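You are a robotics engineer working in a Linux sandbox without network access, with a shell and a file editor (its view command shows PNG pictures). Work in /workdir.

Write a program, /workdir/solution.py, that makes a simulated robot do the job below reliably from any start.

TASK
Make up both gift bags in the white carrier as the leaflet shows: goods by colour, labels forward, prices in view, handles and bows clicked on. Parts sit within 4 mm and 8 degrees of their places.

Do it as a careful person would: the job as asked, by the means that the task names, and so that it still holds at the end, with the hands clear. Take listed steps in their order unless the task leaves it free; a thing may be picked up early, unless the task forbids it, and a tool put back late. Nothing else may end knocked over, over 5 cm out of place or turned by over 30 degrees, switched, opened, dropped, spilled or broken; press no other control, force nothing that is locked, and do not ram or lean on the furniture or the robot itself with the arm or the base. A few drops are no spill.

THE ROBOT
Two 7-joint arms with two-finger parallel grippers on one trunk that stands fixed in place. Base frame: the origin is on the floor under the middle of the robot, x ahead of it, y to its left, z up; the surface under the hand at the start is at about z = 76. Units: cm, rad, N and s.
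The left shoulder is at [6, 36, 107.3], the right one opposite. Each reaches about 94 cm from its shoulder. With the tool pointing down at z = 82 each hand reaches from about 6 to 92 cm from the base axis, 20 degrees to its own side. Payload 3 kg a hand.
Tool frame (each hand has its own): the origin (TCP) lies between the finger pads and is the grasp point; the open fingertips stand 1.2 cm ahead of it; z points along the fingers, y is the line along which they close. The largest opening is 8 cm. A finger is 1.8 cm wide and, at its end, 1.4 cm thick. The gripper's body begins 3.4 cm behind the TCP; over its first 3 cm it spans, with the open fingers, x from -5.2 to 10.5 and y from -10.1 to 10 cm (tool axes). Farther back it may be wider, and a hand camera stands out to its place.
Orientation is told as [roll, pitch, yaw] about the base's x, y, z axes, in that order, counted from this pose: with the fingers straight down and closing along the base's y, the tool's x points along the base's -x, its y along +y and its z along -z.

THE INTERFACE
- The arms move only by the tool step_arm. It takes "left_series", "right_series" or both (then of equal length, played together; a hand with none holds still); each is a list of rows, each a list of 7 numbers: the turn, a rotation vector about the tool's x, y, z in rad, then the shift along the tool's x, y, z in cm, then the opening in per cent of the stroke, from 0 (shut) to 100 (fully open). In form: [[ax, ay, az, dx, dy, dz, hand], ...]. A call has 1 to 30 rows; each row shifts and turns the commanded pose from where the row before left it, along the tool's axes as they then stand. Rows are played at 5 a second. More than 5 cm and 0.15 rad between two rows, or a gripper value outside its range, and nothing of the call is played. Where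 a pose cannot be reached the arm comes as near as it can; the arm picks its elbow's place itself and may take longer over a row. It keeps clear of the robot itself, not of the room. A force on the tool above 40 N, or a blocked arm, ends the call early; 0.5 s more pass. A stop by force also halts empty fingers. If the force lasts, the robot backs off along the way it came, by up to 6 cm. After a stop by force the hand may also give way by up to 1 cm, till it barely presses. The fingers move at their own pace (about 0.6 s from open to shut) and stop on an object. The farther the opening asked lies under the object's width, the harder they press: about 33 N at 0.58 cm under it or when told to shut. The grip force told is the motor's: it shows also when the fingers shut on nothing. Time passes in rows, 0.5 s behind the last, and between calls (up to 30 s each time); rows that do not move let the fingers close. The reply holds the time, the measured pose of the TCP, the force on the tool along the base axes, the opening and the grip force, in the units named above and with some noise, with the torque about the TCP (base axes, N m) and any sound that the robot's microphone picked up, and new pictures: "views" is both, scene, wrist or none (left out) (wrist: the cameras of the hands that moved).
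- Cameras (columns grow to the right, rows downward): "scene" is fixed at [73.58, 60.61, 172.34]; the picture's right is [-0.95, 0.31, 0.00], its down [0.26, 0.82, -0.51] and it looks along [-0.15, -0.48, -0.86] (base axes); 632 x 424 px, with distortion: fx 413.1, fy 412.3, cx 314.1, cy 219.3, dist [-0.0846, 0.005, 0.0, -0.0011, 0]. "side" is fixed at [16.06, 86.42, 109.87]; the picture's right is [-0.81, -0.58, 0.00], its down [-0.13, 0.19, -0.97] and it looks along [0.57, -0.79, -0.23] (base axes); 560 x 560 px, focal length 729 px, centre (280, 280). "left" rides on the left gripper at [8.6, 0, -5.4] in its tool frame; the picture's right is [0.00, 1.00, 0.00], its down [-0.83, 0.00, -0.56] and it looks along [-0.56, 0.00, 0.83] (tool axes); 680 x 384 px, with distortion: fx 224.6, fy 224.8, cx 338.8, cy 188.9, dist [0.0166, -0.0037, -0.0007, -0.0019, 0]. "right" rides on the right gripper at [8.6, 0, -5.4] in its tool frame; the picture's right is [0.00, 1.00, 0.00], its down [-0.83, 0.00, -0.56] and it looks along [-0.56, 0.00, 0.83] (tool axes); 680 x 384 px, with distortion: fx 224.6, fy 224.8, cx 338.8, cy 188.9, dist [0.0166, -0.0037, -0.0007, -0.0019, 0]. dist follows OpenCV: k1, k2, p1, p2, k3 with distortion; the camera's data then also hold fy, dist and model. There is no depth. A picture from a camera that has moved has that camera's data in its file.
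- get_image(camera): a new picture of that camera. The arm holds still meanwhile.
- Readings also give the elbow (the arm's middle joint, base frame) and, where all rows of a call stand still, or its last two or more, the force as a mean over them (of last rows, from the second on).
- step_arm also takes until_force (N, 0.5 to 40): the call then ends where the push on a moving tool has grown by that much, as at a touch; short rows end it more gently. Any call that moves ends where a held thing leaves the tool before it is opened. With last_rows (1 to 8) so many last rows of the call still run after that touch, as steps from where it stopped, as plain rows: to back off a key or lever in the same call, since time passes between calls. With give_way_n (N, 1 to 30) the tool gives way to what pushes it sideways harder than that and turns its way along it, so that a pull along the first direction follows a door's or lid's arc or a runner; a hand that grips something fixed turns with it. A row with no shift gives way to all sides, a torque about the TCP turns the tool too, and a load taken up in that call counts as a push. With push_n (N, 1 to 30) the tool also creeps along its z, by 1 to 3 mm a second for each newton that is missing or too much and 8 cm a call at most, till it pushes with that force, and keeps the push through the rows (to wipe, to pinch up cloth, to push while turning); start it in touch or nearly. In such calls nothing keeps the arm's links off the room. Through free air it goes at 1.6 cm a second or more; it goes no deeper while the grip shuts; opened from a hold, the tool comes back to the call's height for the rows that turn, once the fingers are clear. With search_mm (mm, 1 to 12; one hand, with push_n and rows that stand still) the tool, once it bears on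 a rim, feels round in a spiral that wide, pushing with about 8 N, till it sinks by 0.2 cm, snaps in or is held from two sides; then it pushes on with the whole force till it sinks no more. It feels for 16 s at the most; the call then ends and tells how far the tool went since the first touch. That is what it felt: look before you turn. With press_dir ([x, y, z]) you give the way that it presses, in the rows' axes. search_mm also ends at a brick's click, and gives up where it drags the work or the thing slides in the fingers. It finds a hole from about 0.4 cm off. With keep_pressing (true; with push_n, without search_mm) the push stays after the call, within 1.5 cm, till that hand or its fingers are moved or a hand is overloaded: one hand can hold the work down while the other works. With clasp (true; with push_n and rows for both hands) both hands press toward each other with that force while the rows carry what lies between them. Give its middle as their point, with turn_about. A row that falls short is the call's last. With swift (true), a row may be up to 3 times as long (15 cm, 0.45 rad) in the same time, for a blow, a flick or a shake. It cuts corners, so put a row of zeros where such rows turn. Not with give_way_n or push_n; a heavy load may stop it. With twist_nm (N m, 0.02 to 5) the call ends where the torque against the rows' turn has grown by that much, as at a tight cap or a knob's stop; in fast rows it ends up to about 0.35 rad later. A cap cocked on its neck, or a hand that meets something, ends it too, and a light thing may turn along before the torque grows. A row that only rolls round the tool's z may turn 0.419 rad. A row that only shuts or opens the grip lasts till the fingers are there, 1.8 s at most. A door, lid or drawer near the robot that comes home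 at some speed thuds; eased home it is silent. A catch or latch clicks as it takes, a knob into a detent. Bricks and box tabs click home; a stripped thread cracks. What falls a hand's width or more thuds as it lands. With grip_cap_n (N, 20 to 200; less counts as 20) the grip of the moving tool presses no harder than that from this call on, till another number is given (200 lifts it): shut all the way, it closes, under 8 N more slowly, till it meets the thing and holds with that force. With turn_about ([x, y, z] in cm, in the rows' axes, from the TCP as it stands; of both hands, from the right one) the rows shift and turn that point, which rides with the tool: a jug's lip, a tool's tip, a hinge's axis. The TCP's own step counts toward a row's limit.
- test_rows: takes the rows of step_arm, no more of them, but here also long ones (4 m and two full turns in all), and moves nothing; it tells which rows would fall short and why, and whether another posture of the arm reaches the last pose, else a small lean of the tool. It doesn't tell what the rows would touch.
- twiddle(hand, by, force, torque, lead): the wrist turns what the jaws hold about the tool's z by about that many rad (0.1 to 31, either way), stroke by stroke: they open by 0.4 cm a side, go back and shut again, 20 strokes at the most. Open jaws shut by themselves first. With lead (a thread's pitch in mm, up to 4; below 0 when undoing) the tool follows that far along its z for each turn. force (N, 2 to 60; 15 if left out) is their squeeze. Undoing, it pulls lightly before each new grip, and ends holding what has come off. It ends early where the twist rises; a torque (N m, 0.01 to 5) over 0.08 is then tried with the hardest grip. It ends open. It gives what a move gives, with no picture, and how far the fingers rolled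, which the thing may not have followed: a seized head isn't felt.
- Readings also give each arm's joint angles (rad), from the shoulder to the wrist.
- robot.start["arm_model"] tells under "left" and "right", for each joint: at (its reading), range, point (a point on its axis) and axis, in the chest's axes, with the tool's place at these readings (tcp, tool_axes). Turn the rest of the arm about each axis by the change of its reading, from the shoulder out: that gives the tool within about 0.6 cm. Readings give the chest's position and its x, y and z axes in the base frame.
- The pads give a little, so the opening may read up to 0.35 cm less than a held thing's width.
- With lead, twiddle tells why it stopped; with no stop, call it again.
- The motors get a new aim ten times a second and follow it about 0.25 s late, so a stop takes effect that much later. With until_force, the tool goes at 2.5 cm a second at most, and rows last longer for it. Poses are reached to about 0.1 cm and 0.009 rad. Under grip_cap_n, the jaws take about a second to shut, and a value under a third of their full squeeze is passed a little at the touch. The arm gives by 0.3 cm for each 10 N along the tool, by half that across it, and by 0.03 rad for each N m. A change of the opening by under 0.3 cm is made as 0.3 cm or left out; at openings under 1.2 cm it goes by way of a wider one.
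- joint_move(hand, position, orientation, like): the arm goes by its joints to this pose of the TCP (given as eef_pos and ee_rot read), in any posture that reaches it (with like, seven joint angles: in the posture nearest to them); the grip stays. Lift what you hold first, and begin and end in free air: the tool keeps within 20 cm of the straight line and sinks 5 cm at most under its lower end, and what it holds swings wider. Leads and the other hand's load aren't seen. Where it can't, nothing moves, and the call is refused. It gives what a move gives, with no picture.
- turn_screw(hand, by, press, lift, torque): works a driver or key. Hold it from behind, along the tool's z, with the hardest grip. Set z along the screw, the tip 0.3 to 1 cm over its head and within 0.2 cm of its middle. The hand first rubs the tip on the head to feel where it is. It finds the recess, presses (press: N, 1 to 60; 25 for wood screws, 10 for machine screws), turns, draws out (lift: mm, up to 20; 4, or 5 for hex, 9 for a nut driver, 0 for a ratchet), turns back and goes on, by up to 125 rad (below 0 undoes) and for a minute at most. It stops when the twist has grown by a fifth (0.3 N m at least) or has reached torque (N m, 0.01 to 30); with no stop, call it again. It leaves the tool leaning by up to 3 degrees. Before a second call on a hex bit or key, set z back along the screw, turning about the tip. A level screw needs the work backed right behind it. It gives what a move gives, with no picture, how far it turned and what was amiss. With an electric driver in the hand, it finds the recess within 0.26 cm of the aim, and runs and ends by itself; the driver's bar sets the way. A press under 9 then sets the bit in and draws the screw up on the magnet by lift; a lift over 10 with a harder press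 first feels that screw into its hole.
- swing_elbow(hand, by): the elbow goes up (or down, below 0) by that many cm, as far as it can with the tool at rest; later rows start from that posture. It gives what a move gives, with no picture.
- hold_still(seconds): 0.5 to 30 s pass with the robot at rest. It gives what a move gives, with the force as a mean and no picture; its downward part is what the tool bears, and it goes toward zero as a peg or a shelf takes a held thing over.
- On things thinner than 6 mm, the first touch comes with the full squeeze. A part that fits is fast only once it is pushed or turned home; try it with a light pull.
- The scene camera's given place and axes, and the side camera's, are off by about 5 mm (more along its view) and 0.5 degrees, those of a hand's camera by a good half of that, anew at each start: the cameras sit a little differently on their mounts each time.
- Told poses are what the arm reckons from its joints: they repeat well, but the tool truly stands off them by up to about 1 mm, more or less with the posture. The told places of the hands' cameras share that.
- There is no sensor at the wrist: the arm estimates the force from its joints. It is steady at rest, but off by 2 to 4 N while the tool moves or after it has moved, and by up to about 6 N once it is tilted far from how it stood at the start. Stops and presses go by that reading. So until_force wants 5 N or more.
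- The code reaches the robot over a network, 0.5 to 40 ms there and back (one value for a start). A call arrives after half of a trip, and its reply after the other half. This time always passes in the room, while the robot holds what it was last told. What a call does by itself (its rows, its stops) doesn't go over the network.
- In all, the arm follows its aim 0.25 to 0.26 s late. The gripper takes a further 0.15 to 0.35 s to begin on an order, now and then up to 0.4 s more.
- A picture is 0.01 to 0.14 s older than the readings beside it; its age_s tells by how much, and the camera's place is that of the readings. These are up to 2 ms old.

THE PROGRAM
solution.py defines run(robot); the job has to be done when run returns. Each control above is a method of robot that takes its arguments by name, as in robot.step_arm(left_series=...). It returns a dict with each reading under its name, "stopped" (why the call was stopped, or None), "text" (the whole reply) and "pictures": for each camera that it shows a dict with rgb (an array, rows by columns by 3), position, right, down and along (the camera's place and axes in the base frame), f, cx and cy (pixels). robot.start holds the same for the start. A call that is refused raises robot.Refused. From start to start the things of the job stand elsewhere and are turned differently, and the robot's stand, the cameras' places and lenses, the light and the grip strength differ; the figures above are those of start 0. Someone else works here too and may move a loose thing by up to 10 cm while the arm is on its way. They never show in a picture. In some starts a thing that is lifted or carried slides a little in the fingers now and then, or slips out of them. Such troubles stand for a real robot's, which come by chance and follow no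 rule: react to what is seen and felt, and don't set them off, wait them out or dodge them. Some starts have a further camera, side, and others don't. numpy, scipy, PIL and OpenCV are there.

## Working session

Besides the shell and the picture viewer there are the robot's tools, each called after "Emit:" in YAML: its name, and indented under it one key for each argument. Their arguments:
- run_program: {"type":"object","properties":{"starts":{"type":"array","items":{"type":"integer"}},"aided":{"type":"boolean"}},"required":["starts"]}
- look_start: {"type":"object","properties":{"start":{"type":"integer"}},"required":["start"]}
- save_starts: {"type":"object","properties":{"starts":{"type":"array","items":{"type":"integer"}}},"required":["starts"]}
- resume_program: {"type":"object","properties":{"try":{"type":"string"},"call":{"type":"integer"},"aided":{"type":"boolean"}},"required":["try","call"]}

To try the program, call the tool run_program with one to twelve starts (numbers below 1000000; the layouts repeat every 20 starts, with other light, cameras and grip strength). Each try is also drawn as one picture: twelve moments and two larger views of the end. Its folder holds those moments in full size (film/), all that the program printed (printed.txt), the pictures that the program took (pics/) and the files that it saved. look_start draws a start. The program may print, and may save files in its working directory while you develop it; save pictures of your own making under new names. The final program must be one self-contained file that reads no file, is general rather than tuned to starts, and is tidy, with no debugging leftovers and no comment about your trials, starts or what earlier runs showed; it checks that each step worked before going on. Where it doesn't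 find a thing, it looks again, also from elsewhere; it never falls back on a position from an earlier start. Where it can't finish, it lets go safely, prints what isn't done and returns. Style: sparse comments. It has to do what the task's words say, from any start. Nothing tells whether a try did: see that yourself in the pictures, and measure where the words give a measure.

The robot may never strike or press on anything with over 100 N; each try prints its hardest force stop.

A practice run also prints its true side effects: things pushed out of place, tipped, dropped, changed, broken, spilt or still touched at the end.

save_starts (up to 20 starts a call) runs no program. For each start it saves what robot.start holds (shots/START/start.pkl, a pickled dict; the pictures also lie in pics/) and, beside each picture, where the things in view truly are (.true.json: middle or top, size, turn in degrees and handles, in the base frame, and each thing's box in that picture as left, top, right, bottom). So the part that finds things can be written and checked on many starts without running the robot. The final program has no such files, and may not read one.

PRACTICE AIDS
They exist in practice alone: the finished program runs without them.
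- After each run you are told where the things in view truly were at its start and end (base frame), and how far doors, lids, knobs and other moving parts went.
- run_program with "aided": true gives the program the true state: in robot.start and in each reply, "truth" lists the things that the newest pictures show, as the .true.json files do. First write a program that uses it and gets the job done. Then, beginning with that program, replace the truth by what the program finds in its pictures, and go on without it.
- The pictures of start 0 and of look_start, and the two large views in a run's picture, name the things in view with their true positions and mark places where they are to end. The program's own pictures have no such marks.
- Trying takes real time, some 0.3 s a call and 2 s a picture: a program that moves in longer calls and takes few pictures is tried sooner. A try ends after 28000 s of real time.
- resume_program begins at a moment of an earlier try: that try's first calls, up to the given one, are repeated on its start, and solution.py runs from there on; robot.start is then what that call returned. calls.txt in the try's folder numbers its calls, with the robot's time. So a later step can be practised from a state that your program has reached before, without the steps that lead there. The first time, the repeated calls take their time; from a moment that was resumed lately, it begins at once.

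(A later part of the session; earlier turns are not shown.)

```bash
cd /workdir && cat src/g_motion.py src/i_look.py
```

```text
# ---------------------------------------------------------------- moving the arms

class Trouble(Exception):
    """A step did not go as meant."""


class Arm:
    def __init__(self, name):
        self.name, self.side, self.lens = name, 1 if name == "left" else -1, Lens()
        self.home = upright(40, 44 * self.side, 112, 0) @ DOWN
        self.opening = 8.0
        self.aim = self.pose = self.joints = self.width = self.force = self.other = None
        self.load = self.grip = self.grasp = None

    def disown(self):
        if self.load.holder is self:
            self.load.squash(1)
            self.load.holder = None
        self.load = None

    def bodies(self):
        return [(fingers(round(self.width, 1)), self.pose), (PALM, self.pose)]


def links(hand, q):
    """Tool frames, and the centres of balls that fill the arm behind the hand."""
    T, points, axes = chain(hand, q)
    elbow, wrist, across = points[:, 3], points[:, 5], axes[:, 5]
    balls = [wrist + t * (elbow - wrist) + s * 6 * (1 - t) * across for t in (0, 0.2, 0.4) for s in (-1, 0, 1)]
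    balls += [wrist + t * (elbow - wrist) for t in (0.6, 0.8, 1)] + [(wrist + T[:, :3, 3] - 20.7 * T[:, :3, 2]) / 2]
    return T, np.stack(balls, 1)


def strain(q):
    """How awkward postures are: near a joint's end, or with the forearm rolled far."""
    near = np.clip(0.5 - np.minimum(q - JOINT_LOW, JOINT_HIGH - q), 0, None)
    return 10 * (near ** 2).sum(-1) + 0.25 * q[..., 4] ** 2 + 0.3 * q[..., 2] ** 2


class Space:
    """All that one arm has to keep clear of, as points."""
    BALL = 6.5

    def __init__(self, things, arm, other=None):
        """The other arm is given as its tool frame, posture and opening."""
        self.arm, clouds = arm, [apply(t.pose, t.shape.skin) for t in things]
        self.balls = None
        if other:
            clouds += [apply(other[0], shape.skin) for shape in (PALM, fingers(round(other[2], 1)))]
            self.balls = links(arm.other.name, other[1][None])[1][0]
        self.points = np.vstack(clouds)
        self.tree = cKDTree(self.points)

    def near(self, T, shape):
        return self.points[self.tree.query_ball_point(apply(T, shape.middle), shape.radius + 2, return_sorted=False)]

    def room(self, T, shape):
        """The clearance of a body, up to 3 cm."""
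        room = min(shape.clearance(T, self.near(T, shape)), apply(T, shape.corners)[:, 2].min() - TABLE)
        if self.balls is not None:
            room = min(room, shape.clearance(T, self.balls, self.BALL + 4) - self.BALL - 1)
        return room

    def least(self, shape, frames, need):
        """What a body has to spare, beyond the clearance needed, at the tightest of these frames; else zero."""
        spare = np.inf
        for T in frames:
            spare = min(spare, self.room(T, shape) - need)
            if spare <= 0:
                return 0
        return spare

    def ball_room(self, balls):
        room = np.minimum(self.tree.query(balls, distance_upper_bound=self.BALL + 5)[0], balls[..., 2] - TABLE)
        if self.balls is not None:
            room = np.minimum(room, np.linalg.norm(balls[..., None, :] - self.balls, axis=-1).min(-1) - self.BALL - 2)
        return room - self.BALL

    def arm_room(self, q):
        return self.ball_room(links(self.arm.name, q)[1]).min(1)

    def hand_room(self, T, opening, load=None):
        room = min(self.room(T, PALM), self.room(T, fingers(round(opening, 1))))
        return min(room, self.room(T @ load[1], load[0])) if load else room


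def pace(frames):
    """The running count of rows that a chain of frames needs."""
    far = np.linalg.norm(np.diff(frames[:, :3, 3], axis=0), axis=1) / 4.0
    wide = np.linalg.norm(rotvec(frames[:-1, :3, :3].transpose(0, 2, 1) @ frames[1:, :3, :3]), axis=1) / 0.125
    return np.r_[0, np.cumsum(np.maximum(far, wide) + 1e-6)]


def eased(rows):
    """Fractions of the way for a move of so many rows, with a gentle start and end."""
    steps = np.ones(int(rows) + 2)
    steps[[0, -1]] = 0.5
    return np.cumsum(steps) / steps.sum()


def between(A, B, fractions):
    turning = rotvec(inv(A) @ B)
    return [frame(A[:3, 3] + f * (B[:3, 3] - A[:3, 3]), A[:3, :3] @ spin(f * turning)) for f in fractions]


def route(arm, goal, posture, space, brink):
    """Tool frames to the goal along straight legs in joint space that touch nothing, or None."""
    load, opening = arm.load and (arm.load.shape, arm.grip), max(arm.opening, arm.width)
    ends = [(T[:3, 3], min(space.hand_room(T, opening, load), space.arm_room(q[None])[0]))
            for T, q in ((arm.aim, arm.joints), (goal, posture))]
    if ends[1][1] < -0.3:
        return None
    home, legs = postures(arm.name, [arm.home])[0][0], {}

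    def leg(a, b, margin):
        key = a.tobytes() + b.tobytes(), margin
        if key not in legs:
            fine = np.linspace(0, 1, 40)
            rows = pace(chain(arm.name, a + fine[:, None] * (b - a))[0])
            q = a + np.interp(np.linspace(0, rows[-1], int(2 * rows[-1]) + 3), rows, fine)[:, None] * (b - a)
            frames = chain(arm.name, q)[0]
            need = np.min([np.full(len(q), margin)] + [min(room, margin / 2) - 0.15 + margin / 10 * np.linalg.norm(frames[:, :3, 3] - p, axis=1)
                                                       for p, room in ends], 0)
            free = (space.arm_room(q) >= need).all() and all(
                space.hand_room(frames[i], opening, load) >= need[i] for i in np.argsort(np.arange(len(q)) % 4))
            at = np.interp(eased(rows[-1] * 2 / margin) * rows[-1], rows, fine)
            legs[key] = list(chain(arm.name, a + at[:, None] * (b - a))[0]) if free else None
        return legs[key]

    def escapes(T, q, lifts):
        frames = np.array([moved(T, by) for by in (*lifts, -9 * T[:3, 2], -5 * T[:3, 2])])
        return [q, *solve_arm(arm.name, frames, np.tile(q, (len(frames), 1)), 15)[0]]

    def length(way):
        """A load is kept over the table where that can be done."""
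        overhang = bool(load) and np.clip(brink + 4 - chain(arm.name, np.array(way))[0][:, 0, 3], 0, 5).sum()
        return np.linalg.norm(np.diff(way, axis=0) * (2.5, 2.5, 1, 2, 0.7, 1, 0.7), axis=1).sum() + overhang

    usual = [(0, 0, 6), (0, 0, 14), (-10, 0, 5), (-12, 0, 14), (-22, 8 * arm.side, 22), (0, 0, 24)]
    wider = usual + list(itertools.product((-12, -5, 0), (-8, 0, 8), (3, 10)))
    for lifts, margin in ((usual, 2.0), (wider, 1.2)):
        ways = [(arm.joints, a, *via, b, posture) for a in escapes(arm.aim, arm.joints, lifts)
                for b in escapes(goal, posture, lifts) for via in ((), (home,))]
        for way in sorted(ways, key=length):
            pairs = [(a, b) for a, b in zip(way, way[1:]) if np.abs(a - b).max() > 1e-6]
            if all(leg(a, b, margin) for a, b in pairs[:1] + pairs[:0:-1]):
                return [T for a, b in pairs for T in leg(a, b, margin)][:-1] + [goal]
    return None


class Rig:
    """The two arms, their cameras, and the things known to be about them."""

    def __init__(self, robot):
        self.robot, self.things, self.fences, self.overview, self.clicks = robot, [], [], [], 0
        self.brink = 0.0
        self.left, self.right = self.arms = [Arm(h) for h in HANDS]
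        self.left.other, self.right.other = self.right, self.left
        self.read(robot.start)
        for arm in self.arms:
            arm.aim = arm.pose

    def read(self, reply):
        self.reply = reply
        self.clicks += sum(line.count("click") + line.count("snap") for line in reply["text"].splitlines() if "heard" in line)
        for arm in self.arms:
            R = Rotation.from_euler("xyz", reply[arm.name + "_ee_rot"]).as_matrix() @ DOWN[:3, :3]
            arm.pose, arm.joints = frame(reply[arm.name + "_eef_pos"], R), np.array(reply[arm.name + "_joint angles"])
            arm.width, arm.force = reply[arm.name + "_grip_width"], np.array(reply[arm.name + "_ft_force"])
            if arm.load:
                arm.load.pose = arm.pose @ arm.grip

    def call(self, control, **arguments):
        try:
            self.read(getattr(self.robot, control)(**{k: v for k, v in arguments.items() if v is not None}))
        except self.robot.Refused as refusal:
            raise Trouble(f"the robot refused a move: {refusal}") from None

    def known(self, *but):
        return [t for t in self.things if t.pose is not None and t not in but]

    def space(self, arm, *but, alone=False, also=()):
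        other = None if alone else (arm.other.pose, arm.other.joints, arm.other.width)
        return Space([*self.known(arm.load, *but), *self.fences, *also], arm, other)

    def play(self, arm, path, still=0, **options):
        """Leads the tool through these frames; returns why it stopped early, or None."""
        frames = [arm.aim]
        for T in path:
            count = int(np.divide(apart(frames[-1], T), (4.8, 8.3)).max()) + 1
            frames += between(frames[-1], T, np.arange(1, count + 1) / count)
        frames += frames[-1:] * still
        rows = [[*rotvec(D), *D[:3, 3], arm.opening / 0.08] for D in (inv(A) @ B for A, B in zip(frames, frames[1:]))]
        for i in range(0, len(rows), 30):
            self.call("step_arm", **{arm.name + "_series": np.array(rows[i:i + 30]).tolist()}, **options)
            arm.aim = frames[min(i + 30, len(rows))]
            far, wide = apart(arm.pose, arm.aim)
            if self.reply["stopped"] or far > 1.5 or wide > 5:
                arm.aim = arm.pose
                return self.reply["stopped"] or "the pose was not reached"
        return None

    def slide(self, arm, goal, speed=10.0, **options):
        """A straight move at so many cm a second."""
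        far, wide = apart(arm.aim, goal)
        return self.play(arm, between(arm.aim, goal, eased(max(5 * far / speed, wide / 6))), **options)

    def creep(self, arm, goal, speed=4.0, **options):
        """A straight move that makes up for how far the tool now stands from its aim."""
        return self.slide(arm, goal @ inv(arm.pose) @ arm.aim, speed, **options)

    def must(self, stop):
        if stop:
            raise Trouble(stop)

    def reach(self, arm, goal, posture=None, still=2):
        """Moves round all that is known, if there is a way; tells whether there was."""
        if np.less(apart(arm.aim, goal), (0.01, 0.1)).all():
            return True
        if np.less(apart(arm.aim, goal), (0.6, 3)).all():
            return not self.slide(arm, goal, 3)
        if posture is None:
            posture = next((q[0] for q, ok in (postures(arm.name, [goal], m) for m in (0.08, 0.02)) if ok[0]), None)
        path = None if posture is None else route(arm, goal, posture, self.space(arm), self.brink)
        if path is not None:
            self.must(self.play(arm, path, still))
        return path is not None

    def park(self, arm):
        if not self.reach(arm, arm.home, still=0):
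            return False
        easy = postures(arm.name, [arm.home])[0][0]
        if np.abs(arm.joints - easy).max() > 0.7 and not arm.load:
            self.call("joint_move", hand=arm.name, position=arm.home[:3, 3].tolist(), orientation=[0, 0, 0], like=easy.tolist())
            arm.aim = arm.pose
        return True

    def clear(self, arm):
        """Sends the other hand home; this one goes first if it is in the way."""
        return self.park(arm.other) or self.park(arm) and self.park(arm.other)

    def set_jaws(self, arm, opening, **options):
        arm.opening = float(np.clip(opening, 0, 8))
        return self.play(arm, [], 2, **options)

    def shoot(self, arm):
        picture = self.robot.get_image(camera=arm.name)["pictures"][arm.name]
        return View(picture, arm.lens, arm.bodies()[:1] + arm.other.bodies())


def facing(eye, target, roll=0.0, raised=0.0):
    """The tool frame whose camera looks from the eye to the target, seen so many degrees clear of the fingers."""
    along = unit(np.subtract(target, eye))
    right = unit(np.cross(EZ, along))
    return frame(eye, np.array([right, np.cross(along, right), along]).T) @ turn(EZ, roll) @ turn(EX, -raised) @ inv(CAMERA)


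# ---------------------------------------------------------------- choosing where to look from

# Eye, target and roll of the left camera's first round of the table; the right one's is its mirror image.
ROUND = [((44, 52, 105), (72, 32, 78), 0), ((62, 46, 113), (70, 36, 76), 0), ((37, 26, 100), (75, 28, 81), 0),
         ((66, 22, 114), (72, 29, 76), 30), ((46, 4, 104), (72, 26, 79), 0), ((62, 8, 112), (71, 8, 76), 0),
         ((43, 16, 103), (70, -6, 78), 0), ((56, 34, 116), (70, 14, 78), -50)]


@lru_cache(None)
def stations(distance):
    """Tool frames round a target at the origin, and the directions of their cameras from it."""
    frames, toward = [], []
    for azimuth, elevation in itertools.product(range(0, 360, 15), (8, 22, 36, 52, 70)):
        way = (turn(EZ, azimuth) @ turn(EY, -elevation))[:3, 0]
        for scale, roll, raised in itertools.product((1, 1.35, 1.8), (0, 180), (0, 18)):
            frames.append(facing(way * distance * scale, (0, 0, 0), roll, raised))
            toward.append(way * scale)
    return np.array(frames), np.array(toward)


def viewpoints(rig, arm, points, subjects, wish, distance, space):
    """Free tool frames and postures from which the camera sees the points; the wish rates directions to the eye."""
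    frames, ways = stations(distance)
    cost = wish(unit(ways)) + 2 * (np.linalg.norm(ways, axis=1) - 1)
    frames = shift(*points.mean(0)) @ frames
    wrists = frames[:, :3, 3] - 20.7 * frames[:, :3, 2]
    room = np.minimum(space.ball_room(wrists), space.ball_room((wrists + 2 * frames[:, :3, 3]) / 3) + 3)
    cost[(np.linalg.norm(wrists - SHOULDER[arm.name], axis=1) > 79) | (frames[:, 2, 2] > 0.2) | (room < 2)] = np.inf
    index = np.argsort(cost)[:min(300, np.isfinite(cost).sum())]
    if not len(index):
        return []
    q, ok = postures(arm.name, frames[index], 0.1)
    cost = cost[index] + strain(q) + 0.12 * np.linalg.norm(q - arm.joints, axis=1)
    cost[~ok | (space.arm_room(q) < 2)] = np.inf
    bodies = [(t.shape, t.pose) for t in rig.known(*subjects)] + arm.other.bodies()
    found = []
    for i in np.argsort(cost)[:np.isfinite(cost).sum()]:
        T = frames[index[i]]
        if len(found) > 2 and cost[i] >= found[2][0]:
            break
        room = space.hand_room(T, 8)
        if room > 1.7:
            eye = T @ CAMERA
            local, hidden = apply(inv(eye), points), np.zeros(len(points), bool)
            for shape, pose in (*bodies, (fingers(8), T)):
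                hidden |= shape.hides(pose, eye[:3, 3], points, 0.2)
            hidden |= (np.abs(local[:, :2]) > local[:, 2:] * (1.4, 0.75)).any(1)
            if hidden.mean() < 0.7:
                found = sorted(found + [(cost[i] + 5 * hidden.mean() + 3 - room, T, q[i])], key=lambda f: f[0])
    return [f[1:] for f in found[:3]]


def glances(rig, arm, points, subjects, count, distance=17, wish=None, taken=(), also=()):
    """Pictures of the points from places that differ from each other and from those of the views taken."""
    views, space = [], rig.space(arm, also=also)
    arm.opening = 8.0
    for _ in range(count):
        used = [unit(v.pose[:3, 3] - points.mean(0)) for v in (*taken, *views)]
        rate = lambda ways: (wish(ways) if wish else 0) + sum((4 * np.clip(ways @ u, 0, 1) ** 2 for u in used), 0 * ways[:, 0])
        if any(rig.reach(arm, *spot) for spot in viewpoints(rig, arm, points, subjects, rate, distance, space)):
            views.append(rig.shoot(arm))
    return views


def from_aside(ways):
    return 3 * ways[:, 2] ** 2


def from_above(ways):
    return 6 * (ways[:, 2] - 0.7) ** 2


def dots(thing, low=-np.inf, high=np.inf):
    """A few points spread over a thing, between two heights of its own."""
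    skin = thing.shape.skin
    skin = skin[(skin[:, 2] >= low) & (skin[:, 2] <= high)]
    return apply(thing.pose, skin[::max(1, len(skin) // 40)])


def clutter(leaflet):
    """The crowded ends of the table, which the leaflet stands among."""
    zones = [((86, 100), (-24, 20), (0, 33)), ((79, 88), (-28, -19), (0, 12)), ((78, 92), (5, 30), (0, 32)),
             ((70, 80), (7, 22), (0, 9)), ((-40, -21), (3, 20), (0, 32))]
    return Thing("clutter", None, leaflet.pose, Shape([box(*zone) for zone in zones], step=2.5))


def circuit(rig, lift=0):
    """A round of pictures, taken from above and in front of anything that may stand on the table."""
    unknown = [box((49, 110), (-80, 70), (TABLE, 97.5)), box((78, 110), (-80, 70), (TABLE, 109))]
    fences, views, arms = rig.fences, [], [arm for arm in rig.arms if not arm.load]
    for arm in arms:
        if arm.pose[0, 3] > 42 and not (rig.known() and rig.park(arm)):
            rig.must(rig.slide(arm, moved(arm.aim, (0, 0, max(0, 113 - arm.aim[2, 3]))), 20))
    rig.fences = fences + [Thing("unknown", None, np.eye(4), Shape(unknown, step=2.5))]
    try:
        rig.park(arms[-1])
        for arm in arms:
            mirror, arm.opening = np.array([1, arm.side, 1]), 8.0
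            for eye, target, roll in ROUND:
                if rig.reach(arm, facing(np.add(eye, (0, 2 * lift, lift)) * mirror, target * mirror, roll * arm.side)):
                    views.append(rig.shoot(arm))
            rig.park(arm)
    finally:
        rig.fences = fences
    return views


def take_stock(rig):
    """Calibrates the cameras and finds all the things of the job, with a second round for any that is missed."""
    wanted = [Thing(kind) for kind in ("leaflet", "carrier", "flag", "flag")]
    wanted += [Thing(kind, colour) for kind in ("tote", "gel", "pouf", "mist", "handle", "bow") for colour in COLOURS]
    rig.things, rig.overview = wanted, circuit(rig)
    calibrate(rig.arms, rig.overview)
    for lift in (0, 3):
        missed = [t for t in wanted if t.pose is None]
        if missed and lift:
            rig.overview += circuit(rig, lift)
        for thing in missed:
            find(thing, rig.overview, rig.known())
    for kind, held, slots in (("tray", "flag", FLAG_SLOTS), ("board", "handle", HANDLE_SLOTS)):
        rig.things.append(find_stand(kind, [t for t in rig.known() if t.kind == held], slots, rig.overview, rig.known()))
    survey_table(rig)


def survey_table(rig):
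    """Notes the table's front edge, and its crowded ends."""
    rig.fences = [clutter(t) for t in rig.known() if t.kind == "leaflet"]
    xs = np.arange(42.0, 70)
    level = np.isfinite(ground(rig, np.array([(x, y, TABLE) for x in xs for y in range(-20, 21, 2)]))).reshape(len(xs), -1)
    rig.brink = xs[np.argmax(level.mean(1) > 0.5)]
```

```bash
cd /workdir && cat src/h_plan.py src/j_track.py
```

```text
# ---------------------------------------------------------------- ways to hold each part

# What a grasp is good for: to seat the part, to carry it and hand it over, or only to lay it elsewhere.
SEATS, CARRIES, SHIFTS = range(3)
# The tool's frame in the part's, the width held, the opening to come with, a cost and the use.
Grasp = namedtuple("Grasp", "frame width opening cost use")
STANDOFF = 6.0
BOTTLES = ("gel", "mist")


def pinches(centre, closing, approach, tilts, width, opening, cost=0.0, use=SEATS, back=0.0):
    """Both ways round, and tilted about the line along which the fingers close."""
    found = []
    for tilt, side in itertools.product(tilts, (1, -1)):
        y, z = side * unit(closing), spin(unit(closing) * np.radians(tilt)) @ unit(approach)
        T = frame(np.array(centre) - back * z, np.array([np.cross(y, z), y, z]).T)
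        found.append(Grasp(T, width, opening, cost + (tilt / 50) ** 2, use))
    return found


def fan(limit, step=15):
    return np.arange(-limit, limit + 1, step)


def cap_pinches(height, width):
    return [g for a in range(0, 180, 15) for g in pinches((0, 0, height), turn(EZ, a)[:3, 0], -EZ, fan(60), width, width + 2.2)]


def nips(skin, centre):
    """Pinches on a flat part from either face, wherever two of its edges lie about parallel."""
    found = []
    for angle, side, lean, tilt in itertools.product(range(0, 180, 12), (90, -90), fan(15), fan(30)):
        R = (turn(EY, angle) @ turn(EX, side + lean) @ turn(EY, tilt))[:3, :3]
        local = (skin - centre) @ R
        for aside, back in itertools.product(np.arange(-4.2, 4.3, 0.7), (0.2, 0.8)):
            tcp = aside * turn(EY, angle)[:3, 0] @ R - back * EZ
            beyond = np.maximum(np.abs(local[:, 0] - tcp[0]) - 0.9, local[:, 2] - tcp[2] - 1.2)
            inner, outer = local[beyond < -0.3, 1], local[beyond < 0.3, 1]
            if len(inner) > 20 and 1.5 < np.ptp(outer) < min(np.ptp(inner) + 0.55, 7.05):
                tcp[1] = (outer.min() + outer.max()) / 2
                cost = 2 * (np.ptp(outer) - np.ptp(inner)) + back / 2 + abs(aside) / 6 + (lean / 25) ** 2 + (tilt / 50) ** 2
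                found += [Grasp(frame(centre + R @ tcp, R) @ turn(EZ, flip), np.ptp(inner), min(8, np.ptp(outer) + 1.2), cost, SHIFTS)
                          for flip in (0, 180)]
    return found


@lru_cache(None)
def grasps(kind):
    found, shape = [], SHAPES[kind]
    if kind == "tote":
        for s in (-1, 1):
            for y in (-2.2, 2.2):
                found += pinches((s * 6.3, y, 8.6), EX, -EZ, fan(45), 0.3, 2.2, 0.2)
            found += pinches((0, s * 5.2, 8.6), EY, -EZ, fan(45), 0.3, 2.2)
    elif kind == "flag":
        found += pinches((0, 0, 8), EX, -EZ, fan(60, 7.5), 4.2, 6.0, back=0.2)
        found += pinches((0, 0, 8), EY, -EZ, fan(90), 0.2, 2.0, back=0.5)
        found += pinches((0, 0, 3.8), EY, EZ, (-90, -60, 60, 90), 0.2, 2.0, use=CARRIES)
    elif kind == "pouf":
        found += pinches((0, 0, 6.9), EY, -EZ, fan(45), 3.7, 5.4, back=0.9)
    elif kind == "gel":
        found += cap_pinches(15.4, 3.6)
        for s, z in itertools.product((-1, 1), (6, 8, 10)):
            found += pinches((0, 0, z), EX, (0, s, -0.27), fan(30), 6.6, 8, 1, CARRIES, 0.4)
    elif kind == "mist":
        found += cap_pinches(17.5, 3.1)
        for a, z, (use, back) in itertools.product(fan(35, 5), (5.5, 7.5, 9.5), ((CARRIES, 0.5), (SHIFTS, 1.1), (SHIFTS, 1.6))):
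            across, toward = turn(EZ, a)[:3, :2].T
            found += pinches((0, 0, z), across, -toward, fan(30), 4.5, 5.9, back + abs(z - 7.5) / 4 + abs(a) / 50, use, back)
    elif kind == "handle":
        found += pinches((0, 0, 16.1), EY, -EZ, fan(60, 7.5), 0.5, 2.4)
        for s in (-1, 1):
            found += pinches((0, 0, 16.1), EZ, s * EY, fan(45), 0.5, 2.4, 0.5, CARRIES)
            found += pinches((s * 5.78, 0, 14.78), EY, (-s, 0, -1), fan(45), 0.5, 2.4, 0.2, CARRIES)
            for closing, approach in ((EY, -s * EX), (EX, EY), (EX, -EY)):
                found += pinches((s * 7.1, 0, 10), closing, approach, fan(45), 0.5, 2.4, 0.5, CARRIES)
    elif kind == "bow":
        found += pinches((0, 0, 4.6), EY, -EZ, fan(90), 3.8, 5.4, back=0.9)
        for s in (-1, 1):
            found += pinches((s * 2.2, 0, 4), EY, -s * EX, fan(30), 3.0, 5.4, 0.5, CARRIES, 0.3)
            for back in (0, 0.5, 1.0):
                found += pinches((0, 0, 0.15), EX, (0, s, 0.4), fan(40, 10), 1.8, 3.2, 0.3 + back, CARRIES, back)
        found += nips(np.vstack([solid.skin(0.15) for solid in (*shape.solids[:3], RIBBON.solids[0])]), np.array([0, 0, 4.0]))
    return [g for g in found if fingers(round(g.opening, 1)).clearance(g.frame, shape.skin) > 0.1
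            and PALM.clearance(g.frame, shape.skin) > 0.15]


def holds(options, pose, rise, space, slack=0.0):
    """For each grasp, the cost to one arm of holding the part at this pose and lifting it; infinite if it can't."""
    hand, cost = space.arm.name, np.full(len(options), np.inf)
    tools = pose @ np.array([g.frame for g in options]).reshape(-1, 4, 4)
    index = np.nonzero((np.linalg.norm(tools[:, :3, 3] - 20.7 * tools[:, :3, 2] - SHOULDER[hand], axis=1) < 81)
                       & (tools[:, 2, 2] < 0.3))[0]
    if not len(index):
        return cost
    tools, margin = tools[index], 0.08 - 0.06 * slack
    solved = [postures(hand, T, margin) for T in (shift(0, 0, rise) @ tools, tools @ shift(0, 0, -STANDOFF))]
    solved.append(solve_arm(hand, tools, solved[1][0], 12, margin))
    ok = np.all([met & (space.arm_room(q) > 0.5 - slack) for q, met in solved], 0)
    least = np.max([strain(q) for q, _ in solved], 0) + [options[i].cost for i in index]
    rough = 0
    for n in np.nonzero(ok)[0][np.argsort(least[ok])]:
        grasp, T = options[index[n]], tools[n]
        if grasp.use == SHIFTS and rough > 20:
            continue
        ways = [T @ shift(0, 0, -d) for d in (0, 3, STANDOFF)] + [moved(T, (0, 0, f * rise)) for f in (0.5, 1)]
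        tips = space.least(fingers(round(grasp.opening, 1)), [T @ shift(0, 0, -d) for d in (0, 2, 4)], 0.12 - 0.3 * slack)
        palm = tips and space.least(PALM, ways, 0.5 - 0.4 * slack)
        if palm:
            cost[index[n]] = least[n] + 0.15 / (tips + 0.12) + 0.8 / (palm + 0.5)
            rough += grasp.use == SHIFTS
    return cost


def passable(given, taken):
    """Whether one hand can come to a grasp, and the other leave its own, without the two touching."""
    if SHIFTS in (given.use, taken.use) or given.frame[:3, 2] @ taken.frame[:3, 2] > 0.3 or apart(given.frame, taken.frame)[0] < 2:
        return False
    for fixed, moving in ((given, taken), (taken, given)):
        tips, palm = (apply(fixed.frame, s.skin) for s in (fingers(round(fixed.width, 1)), PALM))
        for T in (moving.frame, moving.frame @ shift(0, 0, -2), moving.frame @ shift(0, 0, -STANDOFF)):
            if PALM.clearance(T, np.vstack([tips, palm])) < 1 or fingers(moving.opening).clearance(T, palm) < 1 or \
                    min(fingers(round(w, 1)).clearance(T, tips) for w in (moving.opening, moving.width)) < 0.45:
                return False
    return True


# ---------------------------------------------------------------- planning a part's way to its seat

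# Where each part sits in its host; how high it is lifted from the table, and how high above its seat it is lined up.
SEAT = {"flag": shift(4.42, -4.4, 4.5), "pouf": shift(-1.9, -2.6, 4.5), "gel": shift(-2.62, 2.6, 0.45),
        "mist": shift(3.66, 2.6, 0.45), "handle": shift(0, 0, 6.6), "bow": shift(0, 0, 15.2)}
POCKETS = shift(-8.75, 0, 0.95), shift(8.75, 0, 0.95)
LIFT = {"tote": 3, "flag": 3, "pouf": 3.5, "gel": 2.5, "mist": 2.5, "handle": 5.5, "bow": 3}
HOVER = {"tote": 2.9, "flag": 6.2, "pouf": 6.4, "gel": 10.4, "mist": 10.4, "handle": 9.3, "bow": 2.8}
# How far each part may be tipped forward to stay put on the table.
AT_REST = {"tote": (0,), "pouf": (0,), "gel": (0, 90, -90), "mist": (0, 90), "bow": (82, -82)}

# What to do next with a part held so: "seat" it, "rest" it at a pose, or "pass" it at a pose to the other hand's grasp.
Step = namedtuple("Step", "cost arm grasp action pose taken", defaults=(None, None))


def lift_of(part):
    return (HOVER if part.host else LIFT)[part.kind]


def cheapest(costs, count):
    return [i for i in np.argsort(costs)[:count] if np.isfinite(costs[i])]


class Plan:
    """The cheapest way to bring a part to its goal: directly, by way of the table, or from hand to hand.

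    With no goal, the part is only to be put down, upright if it can stand.
    """

    def __init__(self, rig, part, goal, shunned, slack):
        self.rig, self.part, self.goal, self.slack, self.options = rig, part, goal, slack, list(grasps(part.kind))
        self.spaces, self.count = [rig.space(arm, part, alone=True) for arm in rig.arms], len(self.options)
        self.fits = lru_cache(None)(lambda i, j: passable(self.options[i], self.options[j]))
        if part.holder:
            self.options.append(part.holder.grasp._replace(frame=inv(part.holder.grip)))
        self.uses = np.array([[g.use for g in self.options]] * 2)
        self.penalty = np.array([[2.0 * sum(a is arm and g is grasp for a, g in shunned) for grasp in self.options] for arm in rig.arms])
        if part.holder:
            self.penalty[1 - rig.arms.index(part.holder), -1] = np.inf
            self.now = np.where(np.arange(len(self.options)) == self.count, self.penalty, np.inf)
        else:
            fit_for = (self.uses == SEATS) == standing(part.pose) if part.kind in BOTTLES else self.uses >= SEATS
            self.now = self.holds(part.pose, lift_of(part), fit_for) + self.penalty
        seating = (self.uses == SEATS) & np.isfinite(self.penalty)
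        self.last = np.where(seating, 0, np.inf) if goal is None else self.holds(goal, HOVER[part.kind], seating)

    def holds(self, pose, rise, wanted):
        cost = np.full(wanted.shape, np.inf)
        for row, space, wish in zip(cost, self.spaces, wanted):
            index = np.nonzero(wish)[0]
            for slack, index in ((self.slack, index[index < self.count]), (1, index[index >= self.count])):
                row[index] = holds([self.options[i] for i in index], pose, rise, space, slack)
        return cost

    def step(self, costs, extra, *action):
        k, i = np.unravel_index(costs.argmin(), costs.shape)
        return Step(costs[k, i] + extra, self.rig.arms[k], self.options[i], *action)

    def best(self):
        step = self.step(self.now + self.last, np.inf if self.goal is None else 0, "seat")
        self.last[:, self.count:] = np.inf
        if np.isinf(step.cost) or step.cost > 6 and not self.part.holder:
            if self.goal is not None and self.part.kind in ("flag", "handle", "bow"):
                step = min([step, *self.passes()], key=lambda s: s.cost)
            if step.cost > 12 or step.action == "seat":
                step = min([step, *self.rests()], key=lambda s: s.cost)
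        return step if np.isfinite(step.cost) else None

    def onward(self):
        """What is left to do, for each grasp by which the part might be picked up lying."""
        cost = np.full(self.last.shape, np.inf)
        for k, i in np.argwhere(self.uses[:, :self.count] == CARRIES):
            if self.part.kind in BOTTLES or self.goal is None:
                cost[k, i] = 6
            else:
                cost[k, i] = next((3 + self.last[1 - k, j] for j in cheapest(self.last[1 - k], 8) if self.fits(i, j)), np.inf)
        return cost

    def rests(self):
        kind, steps = self.part.kind, []
        for tip in AT_REST.get(kind, (0,) * (self.goal is None)) if np.isfinite(self.now).any() else ():
            onward, leeway = self.onward() if tip else self.last, shift(0, 0, 0.6 * (kind == "bow"))
            for poses in free_places(self.rig, self.part, tip, self.spaces[0], 0 if self.goal is not None else self.part.middle[1]):
                for pose in poses:
                    put = self.now + self.holds(leeway @ pose, LIFT[kind], np.isfinite(self.now))
                    if np.isfinite(put).any():
                        after = (self.holds(pose, LIFT[kind], np.isfinite(onward)) + onward).min()
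                        steps.append(self.step(put, 3 + after, "rest", pose))
                if any(s.cost < self.now.min() + onward.min() + 8 for s in steps):
                    return steps
        return steps

    def passes(self):
        options, ways, now = self.options, [], np.where(self.uses == SHIFTS, np.inf, self.now)
        first, last = ([cheapest(row, 14) for row in costs] for costs in (now, self.last + self.penalty))
        for k in (0, 1):
            ways += [(now[k, i] + self.last[1 - k, j] + self.penalty[1 - k, j] + 3, k, i, j) for i in first[k] for j in last[1 - k]]
            ways += [(now[k, i] + self.last[k, j] + options[m].cost + self.penalty[1 - k, m] + 7, k, i, m, j)
                     for i in first[k] for j in last[k] for m in np.nonzero(self.uses[k, :self.count] != SHIFTS)[0]]
        meet = lru_cache(None)(lambda k, i, j: self.meeting(k, options[i], options[j]))
        for cost, k, *chain in sorted(ways):
            pairs = list(zip(chain, chain[1:]))
            if all(self.fits(*pair) for pair in pairs) and all(meet((k + n) % 2, *pair) is not None for n, pair in enumerate(pairs)):
                return [Step(cost, self.rig.arms[k], options[chain[0]], "pass", meet(k, *pairs[0]), options[chain[1]])]
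            if meet.cache_info().currsize > 25:
                break
        return []

    def meeting(self, k, given, taken):
        """A pose of the part in free air at which both arms hold it with ease."""
        turns = Rotation.random(500, random_state=1).as_matrix()
        ways = turns @ np.array([given.frame[:3, 2], taken.frame[:3, 2]])[::1 - 2 * k].T
        turns = turns[np.argsort(ways[:, 1, 0] - ways[:, 1, 1] + 0.6 * ways[:, 2].sum(1) - 0.6 * ways[:, 0].sum(1))[:90]]
        middle = (given.frame[:3, 3] + taken.frame[:3, 3]) / 2
        for place in ((self.rig.brink + 6, 0, 101), (self.rig.brink + 6, 0, 108), (52, 0, 108)):
            poses = np.array([frame(place - R @ middle, R) for R in turns])
            cost, balls = np.zeros(len(poses)), []
            sides = ((self.spaces[k], given), (self.spaces[1 - k], taken))
            for space, grasp in sides:
                (q, ok), (away, also) = (postures(space.arm.name, poses @ grasp.frame @ shift(0, 0, -d), 0.08) for d in (0, STANDOFF))
                cost += np.where(ok & also & (space.arm_room(q) > 2), np.maximum(strain(q), strain(away)), np.inf)
                balls.append(links(space.arm.name, q)[1])
            cost[np.linalg.norm(balls[0][:, :, None] - balls[1][:, None], axis=3).min((1, 2)) < 2 * Space.BALL + 6] = np.inf
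            for i in cheapest(cost, None):
                if all(space.hand_room(poses[i] @ grasp.frame @ shift(0, 0, -d), grasp.opening) > 2
                       for space, grasp in sides for d in (0, STANDOFF)) and self.spaces[0].room(poses[i], self.part.shape) > 2:
                    return poses[i]
        return None


def plan(rig, part, goal, shunned=()):
    """The next step for a part, with less and less room to spare if there is no other way; or None."""
    return next(filter(None, (Plan(rig, part, goal, shunned, slack).best() for slack in (0, 0.6, 1))), None)


def ground(rig, points):
    """The height of the bare cloth or board at points of the table top; nan where there is neither."""
    bare, seen = np.zeros((2, len(points)))
    for view in rig.overview:
        shown = view.shows(points) & (unit(view.pose[:3, 3] - points)[:, 2] > 0.8)
        bare, seen = bare + shown * (sample(view.pale, view.project(points)[:, None])[:, 0] > 0.6), seen + shown
    heights = np.where(bare > 0.6 * seen, TABLE, np.nan)
    for stand in rig.known():
        if stand.kind in ("tray", "board"):
            heights[(np.abs(apply(inv(stand.pose), points)[:, :2]) < stand.shape.high[:2]).all(1)] = TABLE + 0.8
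    return heights


def free_places(rig, part, tip, space, side):
    """For a few places with room for a part that is tipped so, the handiest first: the poses it can have there."""
    shape, corner = SHAPES[part.kind], np.array([36, -66, TABLE])
    tipped = turn(EX, tip) @ frame(-shape.middle)
    tipped = shift(0, 0, -apply(tipped, shape.corners)[:, 2].min()) @ tipped
    heights = ground(rig, corner + np.c_[np.argwhere(np.ones((60, 133))), np.zeros(60 * 133)]).reshape(60, 133)
    places = np.array([(x, y, TABLE) for x in np.arange(50, 80, 2.0) for y in np.arange(-50, 51, 2.0)])
    room = space.tree.query(places + (0, 0, 4.5))[0]
    cost = np.abs(places[:, 1] - side) / 10 + np.abs(places[:, 0] - 62) / 10 + 3 / np.clip(room - 3.5, 0.1, 6)
    foot, done = apply(tipped, shape.skin[::5]) * (1, 1, 0), []
    foot += 1.5 * unit(foot)
    for place in places[np.argsort(cost)]:
        if len(done) < 6 and all(np.linalg.norm(place - other) > 8 for other in done):
            poses = []
            for yaw in range(-180, 180, 30):
                under = heights[tuple(np.round(apply(upright(*place, yaw), foot) - corner).astype(int).T[:2])]
                if np.ptp(under) == 0 and space.room(upright(*place[:2], under[0] + 1.2, yaw) @ tipped, shape) > 1:
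                    poses.append(upright(*place[:2], under[0], yaw) @ tipped)
            if len(poses) > (1 if shape.radius > 9 else 3):
                done.append(place)
                yield poses


# ---------------------------------------------------------------- keeping track of things

# How far (cm, degrees) a thing may be off, along and about the table's axes, or the tool's if it is held.
RESTING, LYING, SHIFTED = (0.25, 0.25, 0.1, 0.3, 0.3, 1.5), (0.25, 0.25, 0.2, 2, 2, 2), (1, 1, 0.1, 0.3, 0.3, 6)
GRIPPED, SLIPPED, RELEASED = (0.2, 0.1, 0.2, 1.2, 2, 2), (1, 0.2, 1, 3, 15, 6), (0.2, 0.2, 0.15, 2, 2, 2.5)
GLANCED, SPONGY, ROUNDED = (0.12, 0.12, 0.05, 0.2, 0.2, 0.4), (0.3, 0.3, 0.3, 3, 3, 3), (0.2, 0.1, 0.2, 0.8, 0.8, 1.2)
# The least share of its edges that pictures bear out for a thing that is where it is thought to be.
SEEN = {"leaflet": 0.3, "carrier": 0.62, "tote": 0.42, "flag": 0.5, "pouf": 0.5, "gel": 0.33, "mist": 0.38,
        "handle": 0.42, "bow": 0.3}


def levelled(pose):
    return upright(*pose[:3, 3], heading(pose[:3, 0]))


def slips(part):
    """Poses that a part may have slid or swung to between the fingers."""
    tool = part.holder.pose
    sag = unit(tool[2, :3] * (-1, 0, -1))
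    return [tool @ frame(far * sag) @ turn(EY, angle) @ part.holder.grip for far in (0, 1, 2) for angle in (0, -14, 14, -32, 32)]


def track(thing, views, others, spread=None):
    """The belief that a thing has stayed put, unless a wider search explains the views clearly better."""
    held = thing.holder is not None
    anchor = thing.holder.pose if held else frame(thing.middle)
    if spread is None and held:
        spread = {"bow": SPONGY, "pouf": ROUNDED}.get(thing.kind, GRIPPED)
    elif spread is None:
        spread = RESTING if spread_for(thing, thing.pose) is UPRIGHT else LYING

    def trial(spread, start, reach):
        belief = Belief(thing, anchor, spread, start)
        fit([belief], views, others, reach)
        return belief

    wide = SLIPPED if held else SHIFTED
    stayed, rivals = trial(spread, thing.pose, 8), [trial(wide, thing.pose, 20)]
    if held and max(stayed.score, rivals[0].score) < max(0.48, SEEN[thing.kind] + 0.12):
        rivals += [trial(wide, T, 14) for T in slips(thing)[1:]]
    best = max(rivals, key=lambda b: b.score)
    return trial(spread, best.pose, 8) if best.score > stayed.score + 0.08 and best.support > stayed.support else stayed


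def measure(things, views, others, spreads=None):
    """Updates things that the same views show, above all with respect to each other; returns those that are missed."""
    beliefs = []
    for thing, spread in zip(things, spreads or [None] * len(things)):
        beliefs.append(track(thing, views, others + [t for t in things if t is not thing], spread))
    if len(beliefs) > 1:
        fit(beliefs, views, others, 5, 0.1)
    for belief in beliefs[::-1]:
        if belief.score >= SEEN[belief.thing.kind]:
            belief.thing.put(belief.pose)
    return [b.thing for b in beliefs if b.score < SEEN[b.thing.kind] and b.support / max(b.score, 0.01) > 20 or b.support < 5]


def sharpen(bow, handle, views, others):
    """Sets a held bow by its clip alone, since the ribbon is too vague to aim by."""
    solids = bow.shape.solids
    clip = Thing("bow", bow.colour, bow.pose, Shape(solids[:3] + [Solid(s.corners, BULK) for s in solids[3:]]))
    beliefs = [Belief(clip, bow.pose @ shift(0, 0, 1), (0.25, 0.25, 0.25, 0.7, 0.7, 0.7), bow.pose @ shift(0, y, 0))
               for y in (0, -0.3, 0.3)]
    for belief in beliefs:
        fit([belief], views, others + [handle], 8)
    best = max(beliefs, key=lambda b: b.score)
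    if best.score > 0.45:
        bow.put(best.pose)


def offset(part, goal):
    """How far (cm, degrees) a part's middle is from where it would be at the goal."""
    middle = frame(SHAPES[part.kind].middle)
    return apart(part.pose @ middle, goal @ middle)


def within(part, goal, far, wide):
    return np.less(offset(part, goal), (far, wide)).all()


def family(thing):
    return [thing] + [member for guest in thing.guests for member in family(guest)]


def audit(rig, views, wanted):
    """Checks on all that lies about, and searches for what has gone; tells whether the wanted thing is accounted for."""
    stands, moves, found = [t for t in rig.known() if t.kind in ("tray", "board")], [np.eye(4)], True
    for thing in rig.known(*stands):
        if thing is wanted or not (thing.holder or thing.host):
            before, others = thing.pose, rig.known(*family(thing))
            shown = best_views(thing, before, views)
            if (measure([thing], shown, others) if shown else thing is wanted) and not find(thing, views, others):
                found &= thing is not wanted
            if not within(thing, before, 2, 180):
                thing.lodge(None)
                moves.append(levelled(thing.pose) @ inv(levelled(before)))
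    for stand in stands:
        poses = [upright(*T[:2, 3], TABLE, heading(T[:3, 0])) for T in np.array(moves) @ stand.pose]
        stand.pose = max((refined(stand, T, views, rig.known(stand), SHIFTED) for T in poses), key=lambda b: b.score).pose
    return found
```

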